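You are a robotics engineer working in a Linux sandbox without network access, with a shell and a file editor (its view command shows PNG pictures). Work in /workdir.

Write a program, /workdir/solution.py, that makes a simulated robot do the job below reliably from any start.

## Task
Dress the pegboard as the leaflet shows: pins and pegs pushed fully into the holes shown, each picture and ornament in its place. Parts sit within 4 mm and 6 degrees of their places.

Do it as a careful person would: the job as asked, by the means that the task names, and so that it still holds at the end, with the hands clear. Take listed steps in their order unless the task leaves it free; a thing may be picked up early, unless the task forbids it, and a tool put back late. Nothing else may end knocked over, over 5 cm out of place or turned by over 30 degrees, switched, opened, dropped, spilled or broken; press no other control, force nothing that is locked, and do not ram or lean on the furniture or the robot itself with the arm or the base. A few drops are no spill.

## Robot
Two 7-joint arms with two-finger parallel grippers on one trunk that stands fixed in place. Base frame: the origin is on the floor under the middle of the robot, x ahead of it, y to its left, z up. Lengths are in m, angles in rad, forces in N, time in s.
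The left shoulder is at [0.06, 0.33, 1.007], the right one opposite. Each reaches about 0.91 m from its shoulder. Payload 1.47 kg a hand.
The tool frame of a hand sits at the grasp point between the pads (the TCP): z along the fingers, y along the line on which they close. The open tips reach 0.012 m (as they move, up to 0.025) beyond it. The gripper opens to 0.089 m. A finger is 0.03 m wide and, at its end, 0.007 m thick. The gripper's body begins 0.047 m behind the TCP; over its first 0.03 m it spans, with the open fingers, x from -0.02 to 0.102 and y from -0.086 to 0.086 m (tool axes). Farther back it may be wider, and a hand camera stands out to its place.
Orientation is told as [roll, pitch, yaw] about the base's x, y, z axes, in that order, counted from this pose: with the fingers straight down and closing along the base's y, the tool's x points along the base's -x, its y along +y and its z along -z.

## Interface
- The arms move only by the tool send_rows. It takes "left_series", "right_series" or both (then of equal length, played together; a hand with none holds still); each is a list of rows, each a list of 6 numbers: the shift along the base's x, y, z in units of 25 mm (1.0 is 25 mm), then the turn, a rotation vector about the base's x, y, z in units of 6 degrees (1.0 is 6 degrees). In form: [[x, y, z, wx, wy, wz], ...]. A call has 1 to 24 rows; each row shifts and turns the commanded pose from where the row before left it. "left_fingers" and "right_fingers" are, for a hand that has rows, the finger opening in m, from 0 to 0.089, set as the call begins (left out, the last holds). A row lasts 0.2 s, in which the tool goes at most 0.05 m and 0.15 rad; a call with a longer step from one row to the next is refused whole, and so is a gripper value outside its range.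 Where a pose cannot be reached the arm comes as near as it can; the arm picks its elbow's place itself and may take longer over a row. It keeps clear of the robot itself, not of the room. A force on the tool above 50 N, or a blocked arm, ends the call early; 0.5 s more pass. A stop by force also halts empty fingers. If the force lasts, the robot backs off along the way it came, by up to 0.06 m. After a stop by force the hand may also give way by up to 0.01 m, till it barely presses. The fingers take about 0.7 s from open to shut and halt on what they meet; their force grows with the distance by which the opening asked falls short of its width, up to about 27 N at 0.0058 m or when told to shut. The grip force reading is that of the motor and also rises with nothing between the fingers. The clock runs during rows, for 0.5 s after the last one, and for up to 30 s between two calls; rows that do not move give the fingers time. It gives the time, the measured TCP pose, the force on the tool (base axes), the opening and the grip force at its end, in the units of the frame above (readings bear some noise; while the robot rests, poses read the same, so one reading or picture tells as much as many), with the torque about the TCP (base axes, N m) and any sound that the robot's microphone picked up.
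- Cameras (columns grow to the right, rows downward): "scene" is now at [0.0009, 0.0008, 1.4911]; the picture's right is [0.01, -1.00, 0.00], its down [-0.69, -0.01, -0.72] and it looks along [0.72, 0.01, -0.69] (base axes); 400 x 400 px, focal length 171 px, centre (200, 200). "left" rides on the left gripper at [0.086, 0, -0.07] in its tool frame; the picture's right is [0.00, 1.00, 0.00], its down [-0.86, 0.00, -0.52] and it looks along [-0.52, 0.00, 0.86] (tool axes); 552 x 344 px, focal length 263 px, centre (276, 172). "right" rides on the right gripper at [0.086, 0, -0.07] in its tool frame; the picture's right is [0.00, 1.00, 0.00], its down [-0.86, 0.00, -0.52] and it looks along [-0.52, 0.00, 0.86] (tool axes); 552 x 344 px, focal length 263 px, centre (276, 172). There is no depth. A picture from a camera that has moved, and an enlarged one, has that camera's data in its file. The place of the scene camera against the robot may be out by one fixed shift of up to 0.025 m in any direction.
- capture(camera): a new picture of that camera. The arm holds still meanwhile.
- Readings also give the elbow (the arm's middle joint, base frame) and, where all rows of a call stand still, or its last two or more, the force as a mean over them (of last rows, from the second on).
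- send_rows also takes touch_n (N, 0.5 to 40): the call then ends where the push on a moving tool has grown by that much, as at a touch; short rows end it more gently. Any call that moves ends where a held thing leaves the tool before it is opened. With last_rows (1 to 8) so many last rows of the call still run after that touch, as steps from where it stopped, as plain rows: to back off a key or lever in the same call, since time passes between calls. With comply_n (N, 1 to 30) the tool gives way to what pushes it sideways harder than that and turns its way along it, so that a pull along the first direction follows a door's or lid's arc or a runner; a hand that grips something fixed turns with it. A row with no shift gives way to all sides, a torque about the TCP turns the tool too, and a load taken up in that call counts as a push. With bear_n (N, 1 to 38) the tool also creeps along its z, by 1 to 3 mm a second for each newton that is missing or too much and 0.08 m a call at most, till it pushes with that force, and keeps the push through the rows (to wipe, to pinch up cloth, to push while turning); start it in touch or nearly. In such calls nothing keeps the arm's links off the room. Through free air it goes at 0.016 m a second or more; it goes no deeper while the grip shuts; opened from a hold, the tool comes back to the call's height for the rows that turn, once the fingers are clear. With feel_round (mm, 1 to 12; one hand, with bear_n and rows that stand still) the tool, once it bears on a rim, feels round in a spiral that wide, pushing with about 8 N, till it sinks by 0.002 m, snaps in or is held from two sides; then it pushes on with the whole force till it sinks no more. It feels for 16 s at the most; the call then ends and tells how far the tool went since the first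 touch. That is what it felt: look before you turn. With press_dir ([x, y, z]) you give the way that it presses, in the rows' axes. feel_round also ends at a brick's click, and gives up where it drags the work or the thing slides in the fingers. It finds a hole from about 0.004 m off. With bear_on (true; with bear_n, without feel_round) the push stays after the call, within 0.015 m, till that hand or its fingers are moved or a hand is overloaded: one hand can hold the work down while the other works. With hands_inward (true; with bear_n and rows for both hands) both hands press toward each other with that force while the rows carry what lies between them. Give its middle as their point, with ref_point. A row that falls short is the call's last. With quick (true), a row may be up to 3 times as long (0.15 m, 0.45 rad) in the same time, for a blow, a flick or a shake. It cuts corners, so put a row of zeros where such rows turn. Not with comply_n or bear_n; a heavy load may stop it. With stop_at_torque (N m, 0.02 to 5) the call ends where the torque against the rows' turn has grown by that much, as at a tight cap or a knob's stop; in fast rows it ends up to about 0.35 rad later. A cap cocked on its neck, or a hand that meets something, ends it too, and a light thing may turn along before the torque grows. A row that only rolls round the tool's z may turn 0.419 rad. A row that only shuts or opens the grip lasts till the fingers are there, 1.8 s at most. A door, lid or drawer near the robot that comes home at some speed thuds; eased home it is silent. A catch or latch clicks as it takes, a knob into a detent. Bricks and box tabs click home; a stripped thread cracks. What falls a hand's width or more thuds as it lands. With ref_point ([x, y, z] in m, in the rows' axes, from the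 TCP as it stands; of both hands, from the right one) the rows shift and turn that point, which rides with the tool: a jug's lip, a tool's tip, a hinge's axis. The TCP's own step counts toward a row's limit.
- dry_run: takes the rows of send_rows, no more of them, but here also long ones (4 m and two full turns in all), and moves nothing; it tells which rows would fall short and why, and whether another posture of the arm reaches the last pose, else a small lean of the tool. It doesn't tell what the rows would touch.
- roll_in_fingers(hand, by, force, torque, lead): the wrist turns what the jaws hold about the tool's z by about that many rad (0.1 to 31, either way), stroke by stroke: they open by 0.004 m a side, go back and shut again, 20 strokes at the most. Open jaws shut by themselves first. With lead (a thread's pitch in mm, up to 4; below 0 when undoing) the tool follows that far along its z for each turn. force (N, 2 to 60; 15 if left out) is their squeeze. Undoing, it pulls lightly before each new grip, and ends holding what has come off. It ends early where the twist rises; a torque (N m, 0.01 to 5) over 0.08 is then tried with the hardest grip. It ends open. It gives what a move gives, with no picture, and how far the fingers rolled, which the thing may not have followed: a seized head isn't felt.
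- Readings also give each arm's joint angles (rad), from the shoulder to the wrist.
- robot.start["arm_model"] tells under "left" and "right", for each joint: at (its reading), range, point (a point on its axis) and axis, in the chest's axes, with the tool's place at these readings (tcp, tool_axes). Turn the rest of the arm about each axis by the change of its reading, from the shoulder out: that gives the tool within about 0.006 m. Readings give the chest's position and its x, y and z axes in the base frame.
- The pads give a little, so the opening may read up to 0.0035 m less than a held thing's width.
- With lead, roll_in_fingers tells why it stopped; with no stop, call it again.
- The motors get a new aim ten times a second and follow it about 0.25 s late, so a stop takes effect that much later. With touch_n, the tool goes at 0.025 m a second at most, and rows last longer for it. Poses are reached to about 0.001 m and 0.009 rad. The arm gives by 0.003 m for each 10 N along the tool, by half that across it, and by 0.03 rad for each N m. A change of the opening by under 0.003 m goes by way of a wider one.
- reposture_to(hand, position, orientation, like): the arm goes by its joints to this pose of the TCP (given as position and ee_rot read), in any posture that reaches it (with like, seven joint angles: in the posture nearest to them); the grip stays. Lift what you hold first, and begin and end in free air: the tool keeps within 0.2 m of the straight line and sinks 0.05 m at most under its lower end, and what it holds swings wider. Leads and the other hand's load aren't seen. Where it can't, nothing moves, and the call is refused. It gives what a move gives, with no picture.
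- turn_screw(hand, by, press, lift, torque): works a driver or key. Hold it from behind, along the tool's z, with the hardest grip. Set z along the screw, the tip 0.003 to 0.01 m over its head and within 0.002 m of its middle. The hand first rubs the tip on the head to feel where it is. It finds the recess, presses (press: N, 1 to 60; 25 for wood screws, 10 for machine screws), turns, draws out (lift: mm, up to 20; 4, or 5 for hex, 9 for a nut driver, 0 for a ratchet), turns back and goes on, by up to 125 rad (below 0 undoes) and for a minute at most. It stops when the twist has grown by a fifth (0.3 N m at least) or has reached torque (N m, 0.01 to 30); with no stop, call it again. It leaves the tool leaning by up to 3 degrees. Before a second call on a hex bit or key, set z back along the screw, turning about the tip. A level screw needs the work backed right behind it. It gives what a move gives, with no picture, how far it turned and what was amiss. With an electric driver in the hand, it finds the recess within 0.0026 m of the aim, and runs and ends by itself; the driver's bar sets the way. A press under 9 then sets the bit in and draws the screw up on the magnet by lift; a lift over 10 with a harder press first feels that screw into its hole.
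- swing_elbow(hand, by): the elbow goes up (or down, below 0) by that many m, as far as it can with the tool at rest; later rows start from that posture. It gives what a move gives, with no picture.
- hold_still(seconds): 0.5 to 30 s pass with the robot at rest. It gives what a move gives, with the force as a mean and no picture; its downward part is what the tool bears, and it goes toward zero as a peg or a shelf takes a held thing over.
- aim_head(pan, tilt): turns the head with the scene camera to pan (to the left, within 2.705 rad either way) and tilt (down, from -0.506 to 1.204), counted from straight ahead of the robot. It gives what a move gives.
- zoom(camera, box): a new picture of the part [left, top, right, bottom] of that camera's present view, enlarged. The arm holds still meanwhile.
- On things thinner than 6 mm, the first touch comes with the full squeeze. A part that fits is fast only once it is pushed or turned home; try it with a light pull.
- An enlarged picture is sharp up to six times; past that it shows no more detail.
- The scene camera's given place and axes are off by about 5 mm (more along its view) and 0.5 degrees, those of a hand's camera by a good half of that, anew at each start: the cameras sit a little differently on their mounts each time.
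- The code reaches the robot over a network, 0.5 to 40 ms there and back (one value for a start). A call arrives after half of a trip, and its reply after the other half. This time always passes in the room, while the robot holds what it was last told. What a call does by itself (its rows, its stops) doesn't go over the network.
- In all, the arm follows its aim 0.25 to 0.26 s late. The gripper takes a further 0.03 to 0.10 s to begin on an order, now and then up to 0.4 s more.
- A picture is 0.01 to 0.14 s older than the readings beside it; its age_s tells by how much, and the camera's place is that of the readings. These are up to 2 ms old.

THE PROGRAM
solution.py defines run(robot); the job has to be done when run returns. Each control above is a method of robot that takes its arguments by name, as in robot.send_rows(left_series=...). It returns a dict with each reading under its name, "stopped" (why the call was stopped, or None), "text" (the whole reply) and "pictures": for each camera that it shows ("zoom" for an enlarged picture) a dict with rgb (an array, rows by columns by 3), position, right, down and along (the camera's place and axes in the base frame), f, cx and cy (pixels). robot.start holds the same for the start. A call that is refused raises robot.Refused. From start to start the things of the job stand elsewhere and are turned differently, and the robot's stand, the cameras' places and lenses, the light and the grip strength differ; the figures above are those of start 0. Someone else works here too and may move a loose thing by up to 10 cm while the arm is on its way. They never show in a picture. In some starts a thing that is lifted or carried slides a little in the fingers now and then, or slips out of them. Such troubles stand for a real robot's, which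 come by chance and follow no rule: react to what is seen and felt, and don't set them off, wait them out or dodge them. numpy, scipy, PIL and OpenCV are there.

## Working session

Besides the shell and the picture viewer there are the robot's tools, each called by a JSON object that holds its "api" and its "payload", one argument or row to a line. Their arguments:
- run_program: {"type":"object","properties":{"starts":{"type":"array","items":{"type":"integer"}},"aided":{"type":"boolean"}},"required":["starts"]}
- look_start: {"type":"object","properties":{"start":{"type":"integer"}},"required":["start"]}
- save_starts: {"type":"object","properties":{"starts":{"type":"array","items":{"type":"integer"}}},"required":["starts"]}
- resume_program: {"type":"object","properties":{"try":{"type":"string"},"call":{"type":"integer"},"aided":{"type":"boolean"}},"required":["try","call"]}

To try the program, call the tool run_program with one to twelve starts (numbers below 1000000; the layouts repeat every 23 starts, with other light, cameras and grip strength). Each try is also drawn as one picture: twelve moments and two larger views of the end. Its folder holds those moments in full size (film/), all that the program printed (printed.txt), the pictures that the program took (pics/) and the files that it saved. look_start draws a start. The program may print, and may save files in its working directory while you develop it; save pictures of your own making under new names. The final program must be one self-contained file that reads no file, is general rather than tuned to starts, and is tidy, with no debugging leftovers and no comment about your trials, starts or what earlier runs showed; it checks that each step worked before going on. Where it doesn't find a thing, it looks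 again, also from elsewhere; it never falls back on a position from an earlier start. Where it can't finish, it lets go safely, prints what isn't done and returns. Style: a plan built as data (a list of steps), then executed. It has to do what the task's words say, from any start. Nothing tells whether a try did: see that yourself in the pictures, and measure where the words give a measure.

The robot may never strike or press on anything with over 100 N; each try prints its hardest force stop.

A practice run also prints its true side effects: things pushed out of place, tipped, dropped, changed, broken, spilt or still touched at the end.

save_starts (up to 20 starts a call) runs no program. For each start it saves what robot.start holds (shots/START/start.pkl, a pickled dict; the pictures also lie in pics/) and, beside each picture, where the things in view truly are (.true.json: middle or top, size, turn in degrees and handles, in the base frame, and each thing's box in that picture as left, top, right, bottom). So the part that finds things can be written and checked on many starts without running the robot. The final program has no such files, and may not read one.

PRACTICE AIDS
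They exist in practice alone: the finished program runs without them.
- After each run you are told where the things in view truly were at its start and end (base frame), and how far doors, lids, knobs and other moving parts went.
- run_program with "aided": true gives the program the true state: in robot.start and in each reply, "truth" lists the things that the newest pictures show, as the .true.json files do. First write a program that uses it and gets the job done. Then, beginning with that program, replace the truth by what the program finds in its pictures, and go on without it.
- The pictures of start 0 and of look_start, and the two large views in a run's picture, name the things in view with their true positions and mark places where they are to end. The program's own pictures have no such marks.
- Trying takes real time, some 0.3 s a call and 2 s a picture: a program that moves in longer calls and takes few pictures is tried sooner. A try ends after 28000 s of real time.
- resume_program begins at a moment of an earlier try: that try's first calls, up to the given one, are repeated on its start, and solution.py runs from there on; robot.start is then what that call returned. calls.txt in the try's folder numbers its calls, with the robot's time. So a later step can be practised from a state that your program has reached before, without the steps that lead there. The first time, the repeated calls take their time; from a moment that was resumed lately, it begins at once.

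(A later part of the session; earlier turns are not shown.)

```bash
cd /workdir && cat src/e_plan.py
```

```text
# ---------------------------------------------------------------------------------------------- planning the moves

# For each action, a part's offsets from its place (board axes): where it is looked at, and where feeling begins.
WAYS_IN = {
    "push in": [(-0.05, 0, 0), (-0.025, 0, 0)],
    "hang": [(-0.055, 0, 0.008), (-0.03, 0, 0.008)],
    "lay on": [(-0.03, 0, 0.025), (-0.002, 0, 0.011)],
    "stand": [(-0.02, 0, 0.03), (0, 0, 0.004)],
}
HOVER, LIFT = 0.06, 0.06
SAG = 0.05  # the angle by which the pegs' play in their holes lets a shelf tip forward
# Offsets by which a part is taken off the table: straight up, or first out from under something.
WAYS_UP = [[(0, 0, LIFT)], [(0, 0, 0.006), (-0.04, 0, 0.006), (-0.075, 0, 0.012), (-0.075, 0, LIFT)]]
Reach = namedtuple("Reach", "arm grasp pose opening q cost way", defaults=[()])  # an arm at a part with this pose


def backed(tool, distance=HOVER):
    return tool @ Pose((0, 0, -distance))


def hand_gap(room, tools, opening):
    """By how much a hand keeps more than the least allowed distance from things."""
    gaps = room.clearance(tools, hand_balls(min(opening, WIDE_OPEN)))
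    return min(gaps[:, :PAD_BALLS].min() - 0.0005, gaps[:, PAD_BALLS:].min() - 0.003)


def gap_between_hands(first, second):
    """The clearance of two hands that open and draw back from two grasps on one part."""
    clouds = []
    for grasp in (first, second):
        balls = np.vstack([hand_balls(grasp.width + play) for play in (0, 0.01)])
        clouds.append(np.vstack([np.c_[backed(grasp.pose, back)(balls[:, :3]), balls[:, 3]] for back in (0, 0.02)]))
    a, b = clouds
    return (np.linalg.norm(a[:, None, :3] - b[:, :3], axis=2) - a[:, None, 3] - b[:, 3]).min()


class Planner(Bench):
    """Chooses hands, grasps and postures."""

    def place_of(self, step):
        if step.action == "push in":
            return self.board @ Pose((HOLE_DEPTH, step.y, step.z), about(1, -np.pi / 2))
        if step.action == "hang":
            return self.board @ Pose(np.array([-0.009, step.y, step.z - 0.008]) - SHAPES[step.kind].ring)
        height = SHELF_THICKNESS / 2 if step.action == "lay on" else SHELF_THICKNESS
        return self.board @ Pose((0.012, step.y, step.z), about(1, -SAG)) @ Pose((-0.04, 0, height))

    def reach(self, arm, grasp, poses, course, room):
        """The best way for an arm to have a grasp on a part at one of some poses and go `course(tool)`, or None."""
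        options = []
        for pose in poses:
            tool = pose @ grasp.pose
            if np.linalg.norm(tool.p - arm.chain.shoulder) > 0.93 or hand_gap(room, course(tool), grasp.width) < 0:
                continue
            stations = [backed(tool, back) for back in (0, 0.012, 0.03, HOVER)]
            gaps = {play: hand_gap(room, stations, grasp.width + 2 * play) for play in (0.0025, 0.005, 0.009)}
            play = max(gaps, key=lambda play: min(gaps[play], play - 0.001))
            if gaps[play] >= 0 and len(costs := arm.postures(tool, room)[1]):
                tightness = 250 * max(0.006 - min(gaps[play], play), 0)
                options.append((costs[0] + tightness, tightness, pose, grasp.width + 2 * play))
        for _, tightness, pose, opening in sorted(options, key=lambda option: option[0])[:5]:
            if found := arm.posture_for(course(pose @ grasp.pose), room):
                return Reach(arm, grasp, pose, opening, found[0], found[1] + tightness)
        return None

    def plan_pick(self, arm, part, grasp):
        room = self.room(without=part)
        at_rest = room.clearance([part.pose], part.shape.balls)[0]
        free = at_rest > -part.shape.balls[:, 3]
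        for way in WAYS_UP:
            way = np.array(way) @ self.board.R.T
            passed = np.vstack([np.linspace(a, b, 5) for a, b in zip([0 * Z, *way], way)])
            gaps = room.clearance([part.pose.shifted(offset) for offset in passed], part.shape.balls).min(0)
            if (gaps > np.minimum(at_rest - 0.003, 0))[free].all():
                pick = self.reach(arm, grasp, [rolled(part.shape, part.pose) @ twin for twin in part.shape.twins],
                                  lambda tool: [backed(tool), tool, *map(tool.shifted, way)], room)
                if pick:
                    return pick._replace(way=way, cost=pick.cost + 0.5 * (len(way) > 1))
        return None

    def plan_fit(self, arm, part, grasp, step):
        def course(tool):
            return [tool.shifted(self.board.R @ offset) for offset in WAYS_IN[step.action]] + [tool, backed(tool)]

        poses = [self.place_of(step) @ twin for twin in part.shape.twins if twin.R[2, 2] > 0 and grasp.cost < AWKWARD]
        return self.reach(arm, grasp, poses, course, self.room(without=part))

    def can_fit(self, step, part):
        """The first reach, by the ease of its grasp, that fits a part in a step's place; or None."""
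        fits = (self.plan_fit(arm, part, grasp, step) for grasp in sorted(part.shape.grasps, key=lambda g: g.cost)
                for arm in self.arms)
        return next(filter(None, fits), None)

    def plan_press(self, arm, part):
        """A reach that has the shut fingertips on the head of a pin or peg, or None."""
        press = grasp((0, 0, part.shape.vertices[:, 2].max() / MM), -Z, X, 0, 0, 0)
        return self.reach(arm, press, [part.pose @ twin for twin in part.shape.twins[:16]],
                          lambda tool: [backed(tool), tool], self.room(without=part))

    def plan_put(self, arm, part, grasp, pose, tilt=0, rise=0):
        """A reach that lets go of a part at a resting pose, or tilted towards the fingers' tips and above it."""
        poses = [pose @ twin @ Pose(R=turn(tilt * grasp.pose.R[:, 1])) for twin in part.shape.twins]
        level = pose(part.shape.vertices)[:, 2].min() + rise
        poses = [tilted.shifted((level - tilted(part.shape.vertices)[:, 2].min()) * Z) for tilted in poses]
        return self.reach(arm, grasp, poses, lambda tool: [tool.shifted(LIFT * Z), tool, backed(tool)],
                          self.room(without=part))

    def plan_direct(self, step, parts):
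        """The cheapest (part, pick) after which the same hand can do the step, or None."""
        best = (np.inf, None)
        for grasp in sorted(SHAPES[step.kind].grasps, key=lambda grasp: grasp.cost):
            for arm in self.arms:
                if grasp.cost + 1 > best[0] or grasp.cost >= AWKWARD:
                    return best[1]
                picks = [(part, pick) for part in parts if (pick := self.plan_pick(arm, part, grasp))]
                if picks:
                    part, pick = min(picks, key=lambda pair: pair[1].cost)
                    fit = self.plan_fit(arm, part, grasp, step)
                    if fit and grasp.cost + pick.cost + fit.cost < best[0]:
                        best = grasp.cost + pick.cost + fit.cost, (part, pick)
        return best[1]

    def picks(self, parts):
        """All (part, pick), the cheapest first."""
        found = [(part, pick) for part in parts for arm in self.arms for grasp in part.shape.grasps
                 if (pick := self.plan_pick(arm, part, grasp))]
        return sorted(found, key=lambda pair: pair[1].cost + pair[1].grasp.cost)

    def plan_handover(self, giver, part, held, step):
        """The giver's and the taker's reach at a meeting after which the taker can do the step, or None."""
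        taker, room, options = giver.other, self.room(without=part), []
        for grasp in part.shape.grasps:
            turned = [grasp._replace(pose=twin @ grasp.pose) for twin in part.shape.twins]
            gaps = [(gap, other) for other in turned if (gap := gap_between_hands(held, other)) > 0.003]
            if gaps and (fit := self.plan_fit(taker, part, grasp, step)):
                options += [(grasp.cost + fit.cost + 100 * max(0.015 - gap, 0), other) for gap, other in gaps]
        place = self.table((-0.17, np.clip(-self.board.p[1], -0.4, 0.4), 0.15))
        turnings = [about(2, yaw) @ cube for cube in Rotation.create_group("O").as_matrix() for yaw in (-0.5, 0, 0.5)]
        meetings = [Pose(place + rise * Z, R) @ Pose(-part.shape.middle) for R in turnings for rise in (0, 0.06)]
        gives = [give for pose in meetings
                 if (give := self.reach(giver, held, [pose], lambda tool: [tool, backed(tool)], room))]
        best = (np.inf, None)
        for cost, grasp in sorted(options, key=lambda option: option[0])[:6]:
            for give in gives:
                effort = cost + give.cost + 8 * (give.pose.p[2] - place[2]) + 1 - (give.pose.R @ part.pose.R.T)[2, 2]
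                take = effort < best[0] and self.reach(taker, grasp, [give.pose], lambda tool: [backed(tool), tool], room)
                if take and effort + take.cost < best[0]:
                    if min(taker.link_clearance(take.q[None], Room(giver.solids(give.q))),
                           giver.link_clearance(give.q[None], Room(taker.solids(take.q)))) > 0.03:
                        best = effort + take.cost, (give._replace(opening=held.width + 0.01),
                                                    take._replace(opening=grasp.width + 0.01))
        return best[1]

    def plan_fetch(self, step, parts):
        """A (part, pick) after which one hand or both can do the step, or None."""
        if not self.can_fit(step, parts[0]):
            return None
        if plan := self.plan_direct(step, parts):
            return plan
        tried = Counter()
        for part, pick in self.picks(parts):
            tried[pick.arm] += 1
            if tried[pick.arm] <= 3 and self.plan_handover(pick.arm, part, pick.grasp, step):
                return part, pick
        return None

    def prospect(self, step, moves):
        """With some parts at other poses: 2 if the step could be done, 1 if its part could be moved first, else 0."""
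        real, parts = {part: part.pose for part in moves}, self.loose(step.kind)
        for part, pose in moves.items():
            part.pose = pose
        level = 2 if self.plan_fetch(step, parts) else int(bool(self.can_fit(step, parts[0]) and self.picks(parts)))
        for part, pose in real.items():
            part.pose = pose
        return level

    def free_spots(self, part, step, way):
        """Poses on the table with room round them, the handiest for a step first."""
        room = Room(fixtures(self.board)[1:] + [solid for other in self.parts if other is not part
                                                for solid in other.solids()])
        yaws = [0] if way.turns == 1 else np.arange(4) * np.pi / 2 if part.shape.is_round else [0]
        poses = [self.table @ Pose((x, y, 0), about(2, yaw)) @ way.pose for x in (-0.24, -0.2, -0.16, -0.12)
                 for y in np.arange(-0.48, 0.49, 0.03) for yaw in yaws]
        gaps = room.clearance(poses, part.shape.balls).min(1)
        handy = self.place_of(next(own for own in [step, *PLAN] if own.kind == part.kind)).p[1] / 2
        ranked = sorted(((min(gap, 0.04) - 0.1 * abs(pose.p[1] - handy), pose) for gap, pose in zip(gaps, poses)
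                         if gap > 0.008), key=lambda pair: -pair[0])
        return [pose for _, pose in ranked]

    def plan_put_aside(self, arm, part, grasp, step):
        """A reach that sets the held part down anywhere, if it can be as such parts usually stand; or None."""
        tilts = [0.12] if part.shape.is_round else [0.2, 0.4, 0.7, 1.0]
        manners = [(0, 0), (0, 0.005)] + [(side * tilt, 0.003) for tilt in tilts for side in (1, -1)]
        options = [(way, manner) for way in part.shape.rests for manner in manners] + [(part.shape.rests[-1], (0, 0.02))]
        spots = {way: self.free_spots(part, step, way)[:60:2] for way in part.shape.rests}
        puts = (self.plan_put(arm, part, grasp, pose, *manner) for way, manner in options for pose in spots[way])
        return next(filter(None, puts), None)

    def plan_move(self, step, part, other_moves, prospect):
        """A (part, pick, put) that, together with other moves, betters a step's prospect; or None."""
        picks = [pick for _, pick in self.picks([part])[:8]]
        way = max(part.shape.rests, key=lambda way: way.pose.R[2] @ rolled(part.shape, part.pose).R[2])
        for pose in self.free_spots(part, step, way)[:24] if picks else []:
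            puts = ((pick, self.plan_put(pick.arm, part, pick.grasp, pose)) for pick in picks)
            pick, put = next((pair for pair in puts if pair[1]), (None, None))
            if put and self.prospect(step, {**other_moves, part: pose}) > prospect:
                return part, pick, put
        return None

    def plan_shift(self, step, parts):
        """A move of one of a step's parts to where it can be used from, or None."""
        moves = (self.plan_move(step, part, {}, 1) for part in parts)
        return next(filter(None, moves), None) if self.can_fit(step, parts[0]) else None

    def plan_clearing(self, step, parts):
        """A move of another loose part that is in a step's way, or None."""
        spots = [part.middle for part in parts] if self.can_fit(step, parts[0]) else [self.place_of(step).p]
        others = [other for other in self.loose() if other.shape.grasps and other not in parts]
        gone, prospect = {}, self.prospect(step, {})
        for other in sorted(others, key=lambda other: Room(other.solids()).distance(np.array(spots)).min())[:5]:
            gone[other] = other.pose.shifted(-Z)
            if self.prospect(step, gone) > prospect:
                return self.plan_move(step, other, gone, prospect)
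        return None

    def plan_drag(self, step, parts):
        """A (part, reach, shift) that slides a lying part, by fingertips on top, to where it can be gripped."""
        parts = [part for part in parts if (part.has_toppled or not part.shape.is_round) and self.can_fit(step, part)]
        shifts = [self.board.R @ (x, y, 0) for x in (0, -0.03, -0.05, -0.07, -0.09, 0.03)
                  for y in (0, 0.03, -0.03, 0.06, -0.06)]
        prospect = self.prospect(step, {})
        for shift, part in itertools.product(sorted(shifts, key=np.linalg.norm)[1:], parts):
            room = self.room(without=part)
            rim = part.pose(np.vstack([np.linspace(face, np.roll(face, 1, 0), 20) for face in part.shape.faces]))
            swept = rim.reshape(-1, 3) + 0.004 * Z + np.linspace(0, 1, 7)[:, None, None] * shift
            gaps = room.distance(swept).min(1)
            if (gaps[1:].min() < min(0.001, gaps[0] - 0.001) or self.board.inv(swept)[..., 0].min() < TABLE_FRONT
                    or self.prospect(step, {part: part.pose.shifted(shift)}) <= prospect):
                continue
            top = (part.middle if part.shape.is_round else part.pose.p) * (1, 1, 0)
            top[2] = part.pose(part.shape.vertices)[:, 2].max()
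            spread = 0.07 if part.kind == "shelf" else 0.0
            for lean, arm, side in itertools.product((0.3, 0.55, 0.8), self.arms, (1, -1)):
                axes = self.board.R @ about(1, -lean) @ FINGERS_DOWN @ about(2, np.pi * (side > 0))
                tool = Pose(top - axes @ (-0.015 * side, 0, tip_depth(spread)), axes)
                press = Grasp(part.pose.inv @ tool, spread, 0)
                if reach := self.reach(arm, press, [part.pose], lambda tool: [backed(tool), tool, tool.shifted(shift)],
                                       room):
                    return part, reach, shift + 0.009 * unit(shift)
        return None
```

```bash
cd /workdir && cat src/e_job.py src/f_run.py
```

```text
# ---------------------------------------------------------------------------------------------- doing the steps

# For each action: the kind that bears the part, how far the part may be found shifted and turned from its
# place, and the offsets up to which it is left as it is (all along the board's axes).
Check = namedtuple("Check", "support shifts turns limits")
CHECKS = {
    "push in": Check(None, (0.014, 0.002, 0.002), (0, 0.06, 0.06), (0.0015, 0.003, 0.003)),
    "hang": Check("pin", (0.012, 0.006, 0.006), (0.12, 0.08, 0), (0.0025, 0.0022, 0.0022)),
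    "lay on": Check("peg", (0.01, 0.008, 0.002), (0.02, 0.03, 0.06), (0.002, 0.0024, 0.002)),
    "stand": Check("shelf", (0.012, 0.012, 0.003), (0, 0, 0), (0.0018, 0.0018, 0.003)),
}
AIMS = np.array([(0, 0, 0)] * 3 + [(0, 0, 1), (0, 1, 0), (0, 0, -1), (0, -1, 0)]) * 0.001
NOTABLE_SLIDE = 0.005
SEEN, PLAIN = 0.4, 0.55  # shares of a part's outline that lie on edges


class Job(Planner):
    """Makes the moves for each step and checks them."""

    # -- taking and leaving

    def hover(self, reach, tool):
        reach.arm.fingers(reach.opening)
        reach.arm.travel(reach.q)
        reach.arm.move(backed(tool))

    def locate(self, reach, part):
        """Hover over a part on the table and measure it; one that shows poorly is looked at from aside too."""
        arm, tool, room = reach.arm, part.pose @ reach.grasp.pose, self.room(without=part)
        arm.other.park()
        self.hover(reach, tool)
        views, ways = [self.picture(arm.side)], on_table(part.shape, part.pose, 0.005)
        pose, share = measure(part.shape, part.pose, views, ways, room)
        self.note("pick", part, pose, share)
        if SEEN / 2 < share < PLAIN:
            self.watch(arm, part.middle, (0.2, 0.28))
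            views.append(self.picture(arm.side, part.middle + 0.07 * AROUND))
            pose, share = measure(part.shape, part.pose, views, ways, room)
            self.note("pick", part, pose, share)
            self.hover(reach, tool)
        if share < SEEN:
            raise Setback(f"the {part.kind} is not where it was")
        part.pose = pose

    def grip(self, arm, part, grasp):
        """Go in from hovering and close the fingers on a part."""
        tool = part.pose @ grasp.pose
        arm.move(backed(tool, 0.03), exact=True)
        if arm.feel(tool.p - arm.pose.p, 5):
            raise Setback(f"the hand met something on its way to the {part.kind}")
        arm.move(tool, exact=True)
        width = arm.fingers(0)
        self.note("width", width, grasp.width)
        if not -0.0035 < width - grasp.width < (0.0015 if grasp.cost < AWKWARD else 0.0055):
            arm.fingers(grasp.width + 0.008)
            raise Setback(f"the fingers did not close on the {part.kind}")
        grip = arm.pose.inv @ part.pose
        arm.load, arm.grip, arm.grasp = part, grip.shifted(-grip(grasp.pose.p)[1] * Y), grasp._replace(width=width)

    def pick(self, part, reach):
        arm, part.pose = reach.arm, reach.pose
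        self.locate(reach, part)
        self.grip(arm, part, reach.grasp)
        for pose in map(arm.pose.shifted, reach.way):
            arm.move(pose, stride=0.012)

    def measure_grip(self, arm):
        """Look with both hands at how the part sits in the fingers; return how far it has slid."""
        part, axes, room = arm.load, arm.pose.R.T, self.screens(arm.load)
        pad, ways = arm.pose((0, 0, tip_depth(arm.opening) - 0.008)), freedom(0.01 * axes[[0, 2]], [0.16 * axes[1]])
        pose, share = measure(part.shape, part.pose, self.close_ups(part, 0.015), ways, room)
        self.note("grip", arm.pose.inv @ part.pose, arm.pose.inv @ pose, share)
        if share < PLAIN or part.miss(pose) > NOTABLE_SLIDE:
            views = self.close_ups(part, 0.04)
            guesses = [Pose(pad + slide * axes[2], turn(pivot * axes[1])) @ part.pose.shifted(-pad)
                       for pivot in np.arange(-1.5, 1.6, 0.25) for slide in (0, 0.012)]
            pose, share = max((fit_edges(part.shape, guess, views, ways, room) for guess in [pose, *guesses]),
                              key=lambda fit: fit[1] - min(20 * part.miss(fit[0]), 0.08))
            self.note("grip", arm.pose.inv @ part.pose, arm.pose.inv @ pose, share)
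        if share < SEEN:
            return 0
        slid, part.pose, arm.grip = part.miss(pose), pose, arm.pose.inv @ pose
        return slid

    def grip_held(self, arm):
        """Whether the part still shows in the fingers as it was last measured."""
        part, ways = arm.load, freedom(0.002 * np.eye(3), 0.04 * np.eye(3))
        share = fit_edges(part.shape, part.pose, self.close_ups(part, 0.015), ways, self.screens(part))[1]
        self.note("held", share / 10)
        return share > SEEN

    def bring(self, arm, pose, **options):
        """Move the held part straight to a pose."""
        arm.move(pose @ arm.grip.inv, **options)

    def let_go(self, arm, opening):
        arm.load = None
        arm.fingers(opening)
        arm.move(backed(arm.pose), stride=0.012)

    def put_down(self, step, put=None):
        """Set the held part down on the table, as planned or on any free spot."""
        for _ in range(4):
            arm, grasp = self.holder()
            part = arm.load
            put = put or self.plan_put_aside(arm, part, grasp, step)
            if put is None:
                break
            arm.other.park()
            arm.travel(put.q)
            self.watch(arm.other, put.pose(part.shape.middle) + LIFT / 2 * Z)
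            if self.measure_grip(arm) < NOTABLE_SLIDE:
                self.bring(arm, put.pose.shifted(0.012 * Z), stride=0.012)
                arm.feel(-0.016 * Z, 2.5, 0.002)
                self.let_go(arm, put.opening)
                part.pose = settled(part.shape, part.pose, self.table.p[2])
                return
            put = None
        raise Setback(f"the {part.kind} cannot be set down")

    def hand_over(self, give, take):
        giver, taker, part = give.arm, take.arm, give.arm.load
        taker.park()
        giver.travel(give.q)
        giver.move(give.pose @ give.grasp.pose)
        self.hover(take, part.pose @ take.grasp.pose)
        if self.measure_grip(giver) > NOTABLE_SLIDE:
            return
        self.grip(taker, part, take.grasp)
        self.let_go(giver, give.opening)
        giver.park()

    def drag(self, part, reach, shift):
        arm = reach.arm
        self.locate(reach._replace(opening=reach.grasp.width), part)
        arm.move((part.pose @ reach.grasp.pose).shifted(0.008 * Z), stride=0.012)
        arm.feel(-0.016 * Z, 3, 0.002)
        arm.send(arm.rows_to(arm.pose.shifted(shift), 0.006), bear_n=8, press_dir=[0, 0, -1])
        self.note("dragged", arm)
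        arm.move(backed(arm.pose))

    def holder(self):
        """The arm that holds a part, and its grasp as it is now."""
        return next(((arm, arm.grasp._replace(pose=arm.grip.inv)) for arm in self.arms if arm.load), (None, None))

    def fetch(self, step, may_wait):
        """Get a part for a step into a hand; one that can't be used from where it lies waits or is moved first."""
        for _ in range(5):
            parts = self.loose(step.kind)
            if not parts:
                return False
            if plan := self.plan_fetch(step, parts):
                self.note("plan", step, plan[1])
                self.pick(*plan)
                return True
            if may_wait:
                return False
            if plan := self.plan_shift(step, parts) or self.plan_clearing(step, parts):
                self.note("shift", step._replace(kind=plan[0].kind), plan[1])
                self.pick(*plan[:2])
                self.put_down(step, plan[2])
            elif plan := self.plan_drag(step, parts):
                self.note("drag", step, plan[1])
                self.drag(*plan)
            else:
                break
            self.survey()
        raise Setback(f"no way to take a {step.kind} to its place")

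    # -- the four actions; each begins a little short of the part's place and tells whether it felt right

    def offset(self, part, step):
        """How far a part is from a step's place, along the board's axes."""
        return (part.middle - self.place_of(step)(part.shape.middle)) @ self.board.R

    def push_in(self, arm, step):
        entered = not arm.feel(self.board.R @ (0.011, 0, 0), 8, 0.002) or self.offset(arm.load, step)[0] > -0.018
        self.note("entered", arm)
        if entered:
            arm.feel(self.board.R @ (0.004 - self.offset(arm.load, step)[0], 0, 0), 12)
            self.note("pushed", arm)
        return self.offset(arm.load, step)[0] > -0.012

    def hang(self, arm, step):
        arm.feel(self.board.R @ (0.034, 0, 0), 3, 0.003)
        self.note("threaded", arm)
        if self.offset(arm.load, step)[0] < -0.003:
            return False
        arm.feel(-0.009 * Z - self.board.R @ (0.0005, 0, 0), 2, 0.0015)
        self.note("lowered", arm)
        return True

    def lay_on(self, arm, step):
        arm.feel(-0.015 * Z, 2.5, 0.0015)
        self.note("lowered", arm)
        if self.offset(arm.load, step)[2] > 0.003:
            return False
        arm.feel(self.board.R @ (0.007, 0, 0), 5, 0.001)
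        self.note("pushed", arm)
        return True

    def stand(self, arm, step):
        touched = arm.feel(-0.009 * Z, 2, 0.001)
        self.note("lowered", arm)
        return touched

    # -- one step

    def carry(self, step):
        """Take the held part to the front of its place, by way of the other hand if need be."""
        for _ in range(4):
            arm, grasp = self.holder()
            part = arm.load
            if part.kind == "peg" and grasp.pose.p[2] < part.shape.middle[2]:
                arm.grip = arm.grip @ part.shape.twins[16]
                arm, grasp = self.holder()
            if fit := self.plan_fit(arm, part, grasp, step):
                if np.linalg.norm(arm.q - fit.q) > 1:
                    arm.other.park()
                arm.travel(fit.q)
                return fit
            if not (meeting := self.plan_handover(arm, part, grasp, step)):
                break
            self.note("meet", step, *meeting)
            self.hand_over(*meeting)
        raise Setback(f"the {step.kind} cannot be fitted as it is held")

    def fit_in(self, step):
        """Do a step's action with the held part, measuring anew and repeating until it feels right."""
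        for aim in AIMS:
            fit = self.carry(step)
            self.note("fit", step, fit)
            arm, part = fit.arm, fit.arm.load
            first, second = [fit.pose.shifted(self.board.R @ (offset + aim)) for offset in WAYS_IN[step.action]]
            self.bring(arm, first)
            self.watch(arm.other, fit.pose(part.shape.middle) - 0.02 * X)
            if self.measure_grip(arm) < NOTABLE_SLIDE:
                self.bring(arm, second, exact=True, stride=0.012)
                tool = arm.pose
                if getattr(self, step.action.replace(" ", "_"))(arm, step) and self.grip_held(arm):
                    part.step, short = step, self.offset(part, step)[0] < -CHECKS[step.action].limits[0]
                    self.let_go(arm, fit.opening)
                    part.pose = self.place_of(step)
                    if short and step.action == "push in":
                        self.press_home(part)
                    return part
                arm.move(tool, stride=0.008)
                arm.move(tool.shifted(first.p - second.p), stride=0.012)
        raise Setback(f"the {step.kind} does not go into its place")

    def press_home(self, part):
        """Push on the head of a pin or peg with the shut fingertips."""
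        presses = [press for arm in self.arms if (press := self.plan_press(arm, part))]
        if not presses:
            raise Setback(f"no way to press the {part.kind} home")
        press = min(presses, key=lambda press: press.cost)
        arm, tool = press.arm, press.pose @ press.grasp.pose
        arm.other.park()
        self.hover(press._replace(opening=0), tool)
        arm.move(backed(tool, 0.005))
        arm.feel(self.board.R @ (HOLE_DEPTH, 0, 0), 15)
        self.note("pressed", arm)
        arm.move(backed(arm.pose), WIDE_OPEN / 2, stride=0.012)
        self.watch(arm.other, part.middle)
        part.pose = self.place_of(part.step)

    def take_back(self, part):
        """Grip a part that is not quite in its place and draw it back the way it came."""
        step = part.step
        if not (fit := self.can_fit(step, part)):
            raise Setback(f"no way to set the {part.kind} right")
        self.note("back", step, fit)
        arm, part.pose = fit.arm, part.pose @ self.place_of(step).inv @ fit.pose
        arm.other.park()
        self.hover(fit, part.pose @ fit.grasp.pose)
        self.grip(arm, part, fit.grasp)
        part.step, (first, second) = None, np.array(WAYS_IN[step.action]) @ self.board.R.T
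        for pose in map(arm.pose.shifted, (second * Z, second, first)):
            arm.move(pose, stride=0.006)

    def measure_placed(self, part):
        """A placed part as both hands' cameras now show it, or None if they don't."""
        check, axes = CHECKS[part.step.action], self.board.R.T
        ways = freedom(np.diag(check.shifts) @ axes, np.diag(check.turns) @ axes)
        pose, share = measure(part.shape, part.pose, self.close_ups(part, 0.015), ways[ways.any(1)], self.screens(part))
        self.note("placed", part, pose, share)
        seen = Part(part.kind, pose, part.step)
        if part.step.action != "stand":
            seen.pose = pose.shifted(-max(self.offset(seen, part.step)[0], 0) * axes[0])
        return seen if share > SEEN else None

    def looks_right(self, part):
        seen = self.measure_placed(part)
        if self.is_home(seen):
            part.pose = seen.pose
        return self.is_home(seen)

    def look_again(self, part):
        """Measure a placed part from other places; one that does not show from these either is forgotten."""
        for arm in self.arms:
            arm.park()
        for rises in ((0.05, 0.13), (0.2, 0.13)):
            for arm in self.arms:
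                self.watch(arm, part.middle - 0.04 * X, rises)
            if seen := self.measure_placed(part):
                part.pose = seen.pose
                return
        self.parts.remove(part)
        raise Setback(f"the {part.kind} is not in its place")

    def part_at(self, step):
        return next((part for part in self.parts if part.step is step), None)

    def is_home(self, part, slack=1):
        return bool(part and (abs(self.offset(part, part.step)) < slack * np.array(CHECKS[part.step.action].limits)).all()
                    and part.pose.gap(self.place_of(part.step))[1] < 0.09)

    def do(self, step, may_wait):
        part = self.part_at(step)
        if part and step.action == "push in":
            self.press_home(part)
        else:
            if part:
                self.take_back(part)
            elif not self.fetch(step, may_wait):
                return
            part = self.fit_in(step)
        if not self.looks_right(part):
            self.look_again(part)

    def regroup(self, step):
        """Draw back from whatever the hands are near, set down what they hold, and look at the table again."""
        for attempt in range(4):
            try:
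                for arm in self.arms:
                    if self.room(arm).clearance([arm.pose], arm.balls()).min() < 0.015 * (1 + attempt):
                        arm.move(backed(arm.pose, 0.04), stride=0.012)
                if self.holder()[0]:
                    self.put_down(step)
                return self.survey()
            except Setback as setback:
                self.note("SETBACK", setback)
            if attempt >= 1 and (arm := self.holder()[0]):
                with contextlib.suppress(Setback):
                    self.lower_and_let_go(arm)
        raise Setback("the hands cannot get clear")

    def is_due(self, step, slack):
        """Whether a step is not yet done and can be worked on: its bearers are there, and its shelf is bare."""
        laden = step.action == "lay on" and any(step in supports(part.step) for part in self.parts if part.step)
        return not self.is_home(self.part_at(step), slack) and all(map(self.part_at, supports(step))) and not laden

    def attempt(self, step, action, *arguments):
        try:
            action(*arguments)
        except Setback as setback:
            self.note("SETBACK", setback)
            self.regroup(step)

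    def work(self, steps):
        """Do the steps of one stage, coming back to those that had to wait or went wrong."""
        for turn_number in range(6):
            if turn_number == 2 and {step.kind for step in steps} & set(missing(self.parts)):
                self.attempt(steps[0], self.survey)
            for step in steps:
                if self.is_due(step, 1 if turn_number < 3 else 1.3):
                    self.attempt(step, self.do, step, turn_number == 0)

    def review(self):
        """Measure all placed parts again, with a hand looking from each side."""
        doubtful = []
        for side in (1, -1):
            for arm in self.arms:
                arm.park()
            for arm in self.arms:
                self.watch(arm, self.board((-0.12, 0.11 * side, -0.14)), (0.05, 0.13) if arm.outward == side else (0.22, 0.13))
            doubtful += [part for part in self.parts
                         if part.step and (part.step.y >= 0) == (side > 0) and not self.looks_right(part)]
        for part in doubtful:
            self.attempt(part.step, self.look_again, part)

    def undone(self):
        return [step for step in PLAN if not self.is_home(self.part_at(step), 1.3)]

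    def dress(self):
        """Do the plan stage by stage, look it over, and do again what is amiss for as long as that helps."""
        self.find_board()
        left = PLAN
        for _ in range(4):
            self.attempt(PLAN[0], self.survey)
            for _, stage in itertools.groupby(PLAN, key=lambda step: step.stage):
                self.work(list(stage))
            self.attempt(PLAN[0], self.review)
            if self.undone() in ([], left):
                break
            left = self.undone()

    def lower_and_let_go(self, arm):
        """The last resort for a held part: over the table's front, down until it touches, and open."""
        front = self.table((TABLE_FRONT + 0.08, 0, 0))[0]
        arm.feel(min(front - arm.load.middle[0], 0) * X, 5)
        arm.feel((self.table.p[2] - arm.pose.p[2]) * Z, 3)
        self.let_go(arm, arm.opening + 0.01)

    def finish(self):
        """Leave the hands empty and clear."""
        for arm in self.arms:
            with contextlib.suppress(Setback):
                if arm.load:
                    self.lower_and_let_go(arm)
                arm.park()


def supports(step):
    """The steps whose parts bear the part of a step."""
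    return [other for other in PLAN if other.kind == CHECKS[step.action].support
            and abs(other.y - step.y) < 0.07 and abs(other.z - step.z) < 0.02]


def run(robot):
    job = Job(robot)
    try:
        job.dress()
    except Setback as setback:
        print(f"Giving up: {setback}.")
    finally:
        job.finish()
        for step in job.undone():
            print(f"Not done: {step.action} the {step.kind} at {step.y:+.3f} m left, {step.z:+.3f} m up on the board.")
```

```bash
cd /workdir && for f in src/z_dev.py src/x_chaos.py t_h.py t_mc.py t_mcd.py t_log.py t_sur.py odd.py show.sh ed.py; do echo "=== $f"; cat $f; done
```

```text
=== src/z_dev.py
import pickle, traceback, time as _time
np.set_printoptions(precision=1, suppress=True, linewidth=200)
ONLY = None
NAMES = {'peg': 'shelf peg', 'shelf': 'oak shelf', 'pin': 'picture pin', 'jar': 'urn'}
class Dev(Job):
    def __init__(self, robot):
        self.logf = open('log.pkl', 'wb'); self.out = open('notes.txt', 'w'); self.truth = []; self.n = 0; self.last = 0
        outer = self
        class Spy:
            def __getattr__(s, name):
                a = getattr(robot, name)
                if not callable(a) or name == 'Refused': return a
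                def f(**k):
                    r = a(**k); outer.n += 1
                    if name in ('capture', 'zoom'): outer.truth = (r.get('truth') or []) + (outer.truth if outer.last == outer.n - 1 else []); outer.last = outer.n
                    if r.get('stopped'): 'as much as was asked' in r['stopped'] or outer.say('  stop', name, r['stopped'][:110], r['left_position'], r['right_position'])
                    if 'ound' in r['text'] or 'hear' in r['text']: outer.say('  sound', [l for l in r['text'].split('\n') if 'ound' in l or 'hear' in l][0][:150])
                    return r
                return f
        super().__init__(Spy())
    def say(self, *a): print(f"[{self.n} {self.reply['clock']:.0f}s]", *a, file=self.out, flush=True)
    def picture(self, camera, points=None):
        v = super().picture(camera, points)
        arm = next((a for a in self.arms if a.side == camera), None)
        self.dump(dict(n=self.n, cam=camera, jpg=cv2.imencode('.png', v.rgb)[1], f=v.f, centre=v.centre, carrier=(v.carrier.p, v.carrier.R), opening=arm.opening if arm else None,
                             truth=self.truth, parts=[(p.kind, p.pose.p, p.pose.R, bool(p.step), bool(arm and p is arm.load)) for p in self.parts]))
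        return v
    def true(self, part):
        c = [t for t in self.truth if NAMES.get(part.kind, part.kind) in t['name']]
        if not c: return 'no truth'
        t = min(c, key=lambda t: np.linalg.norm(t['centre'] - part.middle))
        return f"true-believed {(t['centre'] - part.middle + (part.kind == 'candle') * 0.0025 * part.pose.R[:, 2]) * 1000} yaw {t['yaw']} tilt {t['tilt']}"
    def note(self, what, *a):
        if what in ('plan', 'shift', 'drag', 'fit', 'meet', 'back'):
            s = a[0]
            self.say(what.upper() if what in ('plan', 'shift', 'drag', 'back') else '  ' + what, s.kind, round(s.y, 3), round(s.z, 3), *[f"| {p.arm.side} cost {p.grasp.cost:.1f}+{p.cost:.1f} open {p.opening*1000:.0f} z{(p.pose @ p.grasp.pose).R[:, 2]} x{(p.pose @ p.grasp.pose).R[:, 0]}" for p in a[1:]])
        elif what in ('pick', 'placed'):
            part, pose, share = a; new = Part(part.kind, pose)
            self.say(' ', what, part.kind, (new.middle - (self.place_of(part.step)(part.shape.middle) if part.step else part.middle)) * 1000, 'share', share and round(share, 2), self.true(new))
        elif what == 'grip':
            old, new, share = a; part = next(x.load for x in self.arms if x.load); m = part.shape.middle
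            self.say('  grip', (new(m) - old(m)) * 1000, np.degrees(turn_of(new.R @ old.R.T)), share and round(share, 2), self.true(Part(part.kind, next(x.pose for x in self.arms if x.load) @ new)))
        elif what == 'seek': self.say('SEEK', a[0].kind, round(a[1], 2), 'z', a[0].pose.R[:, 2], self.true(a[0]))
        elif what == 'SETBACK': self.say(what, *a); print(what, *a)
        elif a and isinstance(a[0], Arm):
            arm = a[0]; self.say(' ', what, 'off', (arm.load.pose.p - self.place_of(self.step).p) * 1000 if arm.load else '', 'F', arm.reading('wrist_force'), 'w', round(arm.opening * 1000, 1))
        else: self.say(' ', what, *[round(x * 1000, 1) if isinstance(x, float) else x for x in a])
    def do(self, step, *a):
        self.step = step
        return super().do(step, *a)
    def look_again(self, part):
        self.say('AGAIN', part.kind); return super().look_again(part)
    def survey(self):
        super().survey(); self.say('SURVEY missing', dict(STOCK - Counter(p.kind for p in self.parts)))
    def review(self):
        self.say('REVIEW'); super().review()
    def dump(self, entry): pickle.dump(entry, self.logf); self.logf.flush()
    def find_board(self):
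        super().find_board()
        self.dump(dict(board=(self.board.p, self.board.R), mounts={k: (m.p, m.R) for k, m in self.mounts.items()}))

def run(robot):
    j = Dev(robot)
    try:
        j.dress()
        print('not done:', [s.kind for s in j.undone()])
        j.finish()
        j.picture('scene', j.board([[0, -0.24, -0.25], [0, 0.24, 0.04]]))
    except Exception:
        j.say(traceback.format_exc()); print(traceback.format_exc()[-600:])

=== src/x_chaos.py

class Chaos(Dev):
    def __init__(self, robot):
        super().__init__(robot); self.rng = np.random.default_rng(int(robot.start['left_position'][0] * 1e4)); self.count = None; self.done = set(); self.gone = Counter()
    def pick(self, part, reach):
        self.count = None
        super().pick(part, reach)
        if self.step not in self.done:
            self.done.add(self.step)
            if self.rng.random() < 0.42: self.count = int(self.rng.choice([0, 1, 1, 2, 2, 3, 4]))
    def let_go(self, arm, opening):
        self.count = None; super().let_go(arm, opening)
    def call(self, name, **k):
        arm = next((a for a in self.arms if a.load), None)
        if arm and self.count is not None:
            if self.count == 0:
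                self.count = None; self.say('CHAOS', arm.load.kind, self.table.inv(arm.load.middle) * 1000)
                for w in (arm.opening + 0.012, 0): self.robot.send_rows(**{f'{arm.side}_series': [[0] * 6] * 4, f'{arm.side}_fingers': w})
                return super().call('hold_still', seconds=0.5)
            self.count -= 1
        return super().call(name, **k)
    def seek(self, kind, views):
        before = missing(self.parts).count(kind)
        if before <= self.gone[kind]: return
        super().seek(kind, views)
        if missing(self.parts).count(kind) == before: self.gone[kind] += 1
Dev = Chaos
=== t_h.py
"""Offline hints on logged survey views: t_h.py run kind n_from n_to"""
from t_log import *
import time
np.set_printoptions(precision=2,suppress=True)
run,kind,a,b_=sys.argv[1],sys.argv[2],int(sys.argv[3]),int(sys.argv[4])
V,b=loadrun(run); vs=[v for v in V if a<=v.n<=b_]; known=next(v for v in V if v.n>b_).parts
T=[t for v in vs for t in v.truth if kind in t['name']]; print(T[0]['centre'] if T else None, len(vs))
t0=time.time(); S=Survey(vs,b,known,stacked=True); sh=SHAPES[kind]
for way in sh.rests:
    print([(round(float(s),2),p(sh.middle)) for s,p in S.guesses(sh,way,0)])
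for _ in range(2):
    c,p=S.find(kind); S.ruled_out.append((kind,p.middle)); print(round(c,2),p.middle,p.pose.R[:,0],f'{time.time()-t0:.0f}s')
import resource; print(resource.getrusage(0).ru_maxrss/1e3)
=== t_mc.py
"""Monte-Carlo: a part dropped anywhere; can the job go on?  t_mc.py kinds count seed"""
from t_sim import *
import t_top
from scipy.optimize import linprog
np.set_printoptions(precision=2,suppress=True)
def scene(seed,kind):
    rng=np.random.default_rng(seed); s=int(rng.choice([0,1,3,4,5,7,8,9,10,11,2])); j=sim(s)
    steps=[st for st in PLAN if st.kind==kind]; step=steps[rng.integers(len(steps))]
    for st in PLAN[:PLAN.index(step)]:
        p=j.loose(st.kind)
        if p: p=max(p,key=lambda p:p.has_toppled); p.step=st; p.pose=j.place_of(st)
    later=[st for st in steps if PLAN.index(st)>PLAN.index(step)]
    for st in later:
        p=j.loose(kind); p=max(p,key=lambda p:p.has_toppled); p.step=st; p.pose=j.place_of(st)
    part=j.loose(kind)[0]; home=j.table.inv(part.middle); sh=part.shape
    room=Room(fixtures(j.board)[1:3]+[so for o in j.parts if o is not part for so in o.solids()])
    for _ in range(1000):
        near=rng.random()<0.5
        c=np.array([-0.04,step.y]) if near else home[:2]; c=c+rng.normal(0,0.035 if not sh.is_round else 0.06,2)
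        way=sh.rests[1] if sh.is_round else sh.rests[rng.choice(len(sh.rests),p=[.45,.3,.2,.05] if len(sh.rests)==4 else [.5,.4,.1])]
        yaw=rng.uniform(0,2*np.pi) if sh.is_round else rng.normal(0,0.5)+(np.pi if way is sh.rests[1] and kind!='shelf' else 0)*0
        pose=j.table@Pose((*c,0),about(2,yaw))@way.pose.shifted(-way.pose(sh.middle)*(1,1,0))
        V=sh.bodies[0] if not sh.is_round else sh.vertices[::3]
        dense=np.vstack([np.linspace(a,b,12) for a in V[::1 if not sh.is_round else 4][:24] for b in V[::1 if not sh.is_round else 5][:24]])
        L=j.table.inv(pose(dense)); mid=j.table.inv(pose(sh.middle))
        if c[0]<-0.28 or abs(c[1])>0.55 or j.table.inv(pose(sh.vertices))[:,0].max()>-0.004: continue
        h=0.006*((abs(abs(L[:,1])-0.19)<0.02)&(L[:,0]>-0.133))
        if (h>L[:,2]).any():
            if sh.is_round and way is sh.rests[1] and rng.random()<0.7: continue
            r=linprog([1,0,0],A_ub=-np.c_[np.ones(len(L)),(L-mid)[:,:2]],b_ub=L[:,2]-h,bounds=[(None,None),(-.3,.3),(-.3,.3)]).x
            pose=j.table@Pose(mid+r[0]*Z,turn([r[2],-r[1],0]))@(j.table.inv@pose).shifted(-mid)
        if room.distance(pose(dense)).min()>0: break
    part.pose=pose; return j,step,part,s,sh.rests.index(way)
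def attempt(j,step):
    for _ in range(2):
        try:
            j.do(step,False); return True
        except Setback as e:
            j.tags.append(f'[{e}]')
            if j.holder()[0]:
                try: j.put_down(step)
                except Setback as e: j.tags.append(f'[{e}]'); return False
            else: return False
    return False
if __name__=='__main__':
    todo=[(a.split(':')[0],int(a.split(':')[1])) for a in sys.argv[1:]] if ':' in sys.argv[1] else [(k,s) for s in range(int(sys.argv[3]),int(sys.argv[3])+int(sys.argv[2])) for k in sys.argv[1].split(',')]
    for kind,seed in todo:
        if 1:
            if kind=='pic': kind=['pear','house','fern','boat','poppy'][seed%5]
            if kind=='orn': kind=['vase','candle','cactus','jar'][seed%4]
            j,step,part,s,w=scene(seed,kind); t0=time.time(); L=j.table.inv@part.pose; m=L(part.shape.middle)
            ok=attempt(j,step); print(kind[:2],end='+' if ok else '-',file=sys.stderr,flush=True)
            ok and 'V' not in os.environ or print('ok  ' if ok else 'FAIL',kind,seed,'L',s,'way',w,(m[:2]*1000).round(),L.R[:2,2],f'{time.time()-t0:.0f}s',*j.tags,flush=True)
=== t_mcd.py
from t_mc import *
ims=[]
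for a in sys.argv[1:]:
    kind,seed=a.split(':'); j,step,part,s,w=scene(int(seed),kind); P=j.picks([part])
    print(a,'fit',bool(j.can_fit(step,part)),'picks',len(P),[(k.arm.side[0],k.grasp.cost,round(k.grasp.width*1e3),round(k.cost,1)) for _,k in P[:8]],'spots',len(j.free_spots(part,step,part.shape.rests[w])))
    ims.append(t_top.top(j)[:300])
cv2.imwrite('v/a.png',cv2.resize(np.vstack(ims),None,fx=0.8,fy=0.8,interpolation=cv2.INTER_AREA))
=== t_log.py
from t_truth import *
from montage import montage
import glob,logs
def loadrun(run,lo=0,hi=1e9):
    D=logs.read(f'runs/{run}/log.pkl'); mounts={k:Pose(*m) for k,m in D['mounts'].items()}; b=Pose(*D['board']); out=[]
    for l in D['log']:
        if not lo<=l['n']<=hi: continue
        pic=dict(rgb=cv2.imdecode(l['jpg'],1),f=l['f'],cx=l['centre'][0]+0.5,cy=l['centre'][1]+0.5)
        v=View(l['cam'],pic,Pose(*l['carrier']),mounts,l['opening']); v.n=l['n']; v.truth=l["truth"]; v.tag=l.get("tag"); v.opening=l['opening']
        v.parts=[Part(k,Pose(p,R),s) for k,p,R,s,h in l['parts']]; v.held=next((p for p,q in zip(v.parts,l['parts']) if q[4]),None); out.append(v)
    return out,b
def overlay(v,b,parts=None,colour=(0,0,255),im=None):
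    im=np.ascontiguousarray(v.rgb[:,:,::-1]) if im is None else im
    for p in parts if parts is not None else v.parts:
        if not v.inside(v.project(p.middle),-100) or v.pose.inv(p.middle)[2]<0.02: continue
        room=Room(fixtures(b)+[s for o in v.parts if np.linalg.norm(o.middle-p.middle)>0.012 for s in o.solids()])
        pts,n=outline(p.shape,p.pose,v,room)
        for q in v.project(pts): cv2.circle(im,(int(round(q[0])),int(round(q[1]))),1,colour,-1)
    cv2.putText(im,str(v.n),(3,15),0,0.5,(255,255,0)); return im
if __name__=='__main__':
    if len(sys.argv)==4: V,b=loadrun(sys.argv[1],int(sys.argv[2]),int(sys.argv[3])); print(*[f'{v.n}{v.camera[0]}' for v in V])
    else:
        ns=list(map(int,sys.argv[4:])); V,b=loadrun(sys.argv[1],min(ns),max(ns))
        montage([overlay(v,b,[] if 'BARE' in os.environ else None) for v in V if v.n in ns],'v/a.png',int(sys.argv[2]),float(sys.argv[3]))
=== t_sur.py
from t_truth import *
from montage import montage
import t_cal
def views_of(s,tags=('table','top')):
    V,b,T=load(s); out=[]
    for tag,v in V:
        if tag in tags:
            if v.camera!='scene':
                for side in (1,-1): v.blank(v.clear,[v.carrier(finger_corners(0.089)*(1,side,1))],2)
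            out.append(v)
    return out,b,true_parts(T)
if __name__=='__main__':
  for s in map(int,sys.argv[1:]):
    views,b,TP=views_of(s); t0=time.time()
    S=Survey(views,b,[]); line=[]
    for kind,shape in SHAPES.items():
        for n in range(STOCK[kind]):
            cr,p=S.find(kind)
            if cr<0.2: line.append(f'MISSING {kind} {cr:.2f}'); continue
            S.add(p)
            c=[t for t in TP if t.kind==kind]; e=min([np.linalg.norm((t.middle-p.middle)) for t in c],default=np.nan)
            line.append(f"{kind if n==0 else ''} {cr:.2f}"+(f"/{e*1000:.1f}" if e>0.0015 and kind!='candle' else '')+('L' if shape.is_round and p.pose.R[2,2]<0.5 else ''))
    for kind in SHAPES:
        cr,p=S.find(kind)
        if cr>0.05: line.append(f'[EXTRA {kind} {cr:.2f}]')
    print(s,f'{time.time()-t0:.0f}s',*line,flush=True)
=== odd.py
"""Only the odd lines of runs' notes, and the final true offsets."""
import logs,sys,re,pickle,glob,numpy as np
from lib0 import *
NAMES = {'peg': 'shelf peg', 'shelf': 'oak shelf', 'pin': 'picture pin', 'jar': 'urn'}
def vecs(l): return [np.array(x.split(),float) for x in re.findall(r'\[([-\d\. e+]+)\]',l[l.index(']')+1:])]
def short(l): return re.sub(r' +',' ',l.replace('true-believed','t-b')).replace('[ ','[').replace(' ]',']').replace('. ',' ').strip()[:150]
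for run in sorted(sum([glob.glob(f'runs/{a}*') for a in sys.argv[1:]],[])):
    print('==',run); last=None; fits=0; kind=''
    for l in open(run+'/notes.txt'):
        w=l.split()
        if l[0]!='[' or len(w)<3: continue
        v=vecs(l); what=w[2]; odd=False
        if what in('PLAN','SHIFT','BACK','DRAG'): fits=0; kind=w[3]
        if what in('SETBACK','SHIFT','DRAG','BACK','stop','sound','pressed','Traceback','AGAIN','SEEK','CHAOS'): odd=True; l=l.split('|')[0] if what!='stop' else l[:90]
        elif what=='SURVEY': odd='{}' not in l
        elif what=='fit': fits+=1; odd=fits>1; l=l.split('|')[0]
        elif what=='grip': sh=float(re.search(r'\] ([\d.]+) (true|no)',l)[1]); odd=sh<0.5 or abs(v[0]).max()>3 or (len(v)>2 and abs(v[2]).max()>2)
        elif what in('pick','placed'): sh=float(re.search(r'share ([\d.]+)',l)[1]); odd=sh<0.5 or abs(v[0]).max()>2.6 or (len(v)>1 and abs(v[1]).max()>2.2)
        elif what=='held': odd=float(w[3])<48
        elif what=='entered': odd=v[0][0]<-17
        elif what=='pushed': odd=v[0][0]<-2.5
        if odd:
            s=short(l); key=s.split('] ',1)[1]
            if key!=last: print(s, kind if what in('grip','held','entered','pushed') else '')
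            last=key
    try:
        D=logs.read(run+'/log.pkl'); b=Pose(*D['board']); T=D['log'][-1]['truth']; j=Planner.__new__(Planner); j.board=b; res=[]
        for s in PLAN:
            m=j.place_of(s)(SHAPES[s.kind].middle); c=[np.array(t['centre']) for t in T if NAMES.get(s.kind,s.kind) in t['name']]
            if not c: continue
            d=min((x-m for x in c),key=np.linalg.norm)*1000
            if np.linalg.norm(d[:2])>1.8 or abs(d[2])>2.5: res.append(f'{s.kind}{d.round(1)}')
        print('end offsets:',re.sub(' +',' ',' '.join(res)))
    except Exception as e: print(e)
=== show.sh
#!/bin/sh
# show.sh RUN FROM TO : notes between two call numbers, compact
awk -v a=$2 -v b=$3 '{n=substr($1,2)+0} n>=a && n<=b' runs/$1/notes.txt | grep -v " width " | sed 's/true-believed/t-b/; s/  */ /g; s/\[ /[/g; s/ \]/]/g; s/\. / /g; s/array//g' | cut -c1-${4:-170}
=== ed.py
def sub(path, old, new, count=1):
    path='src/'+path if not path.startswith(('t_','odd','src/')) else path
    s=open(path).read(); assert s.count(old)>=1, (path, old[:60]); open(path,'w').write(s.replace(old,new,count))
def between(path, start, end, new):
    path='src/'+path; s=open(path).read(); a=s.index(start); b=s.index(end,a+1) if end else len(s)
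    open(path,'w').write(s[:a]+new+s[b:])
```

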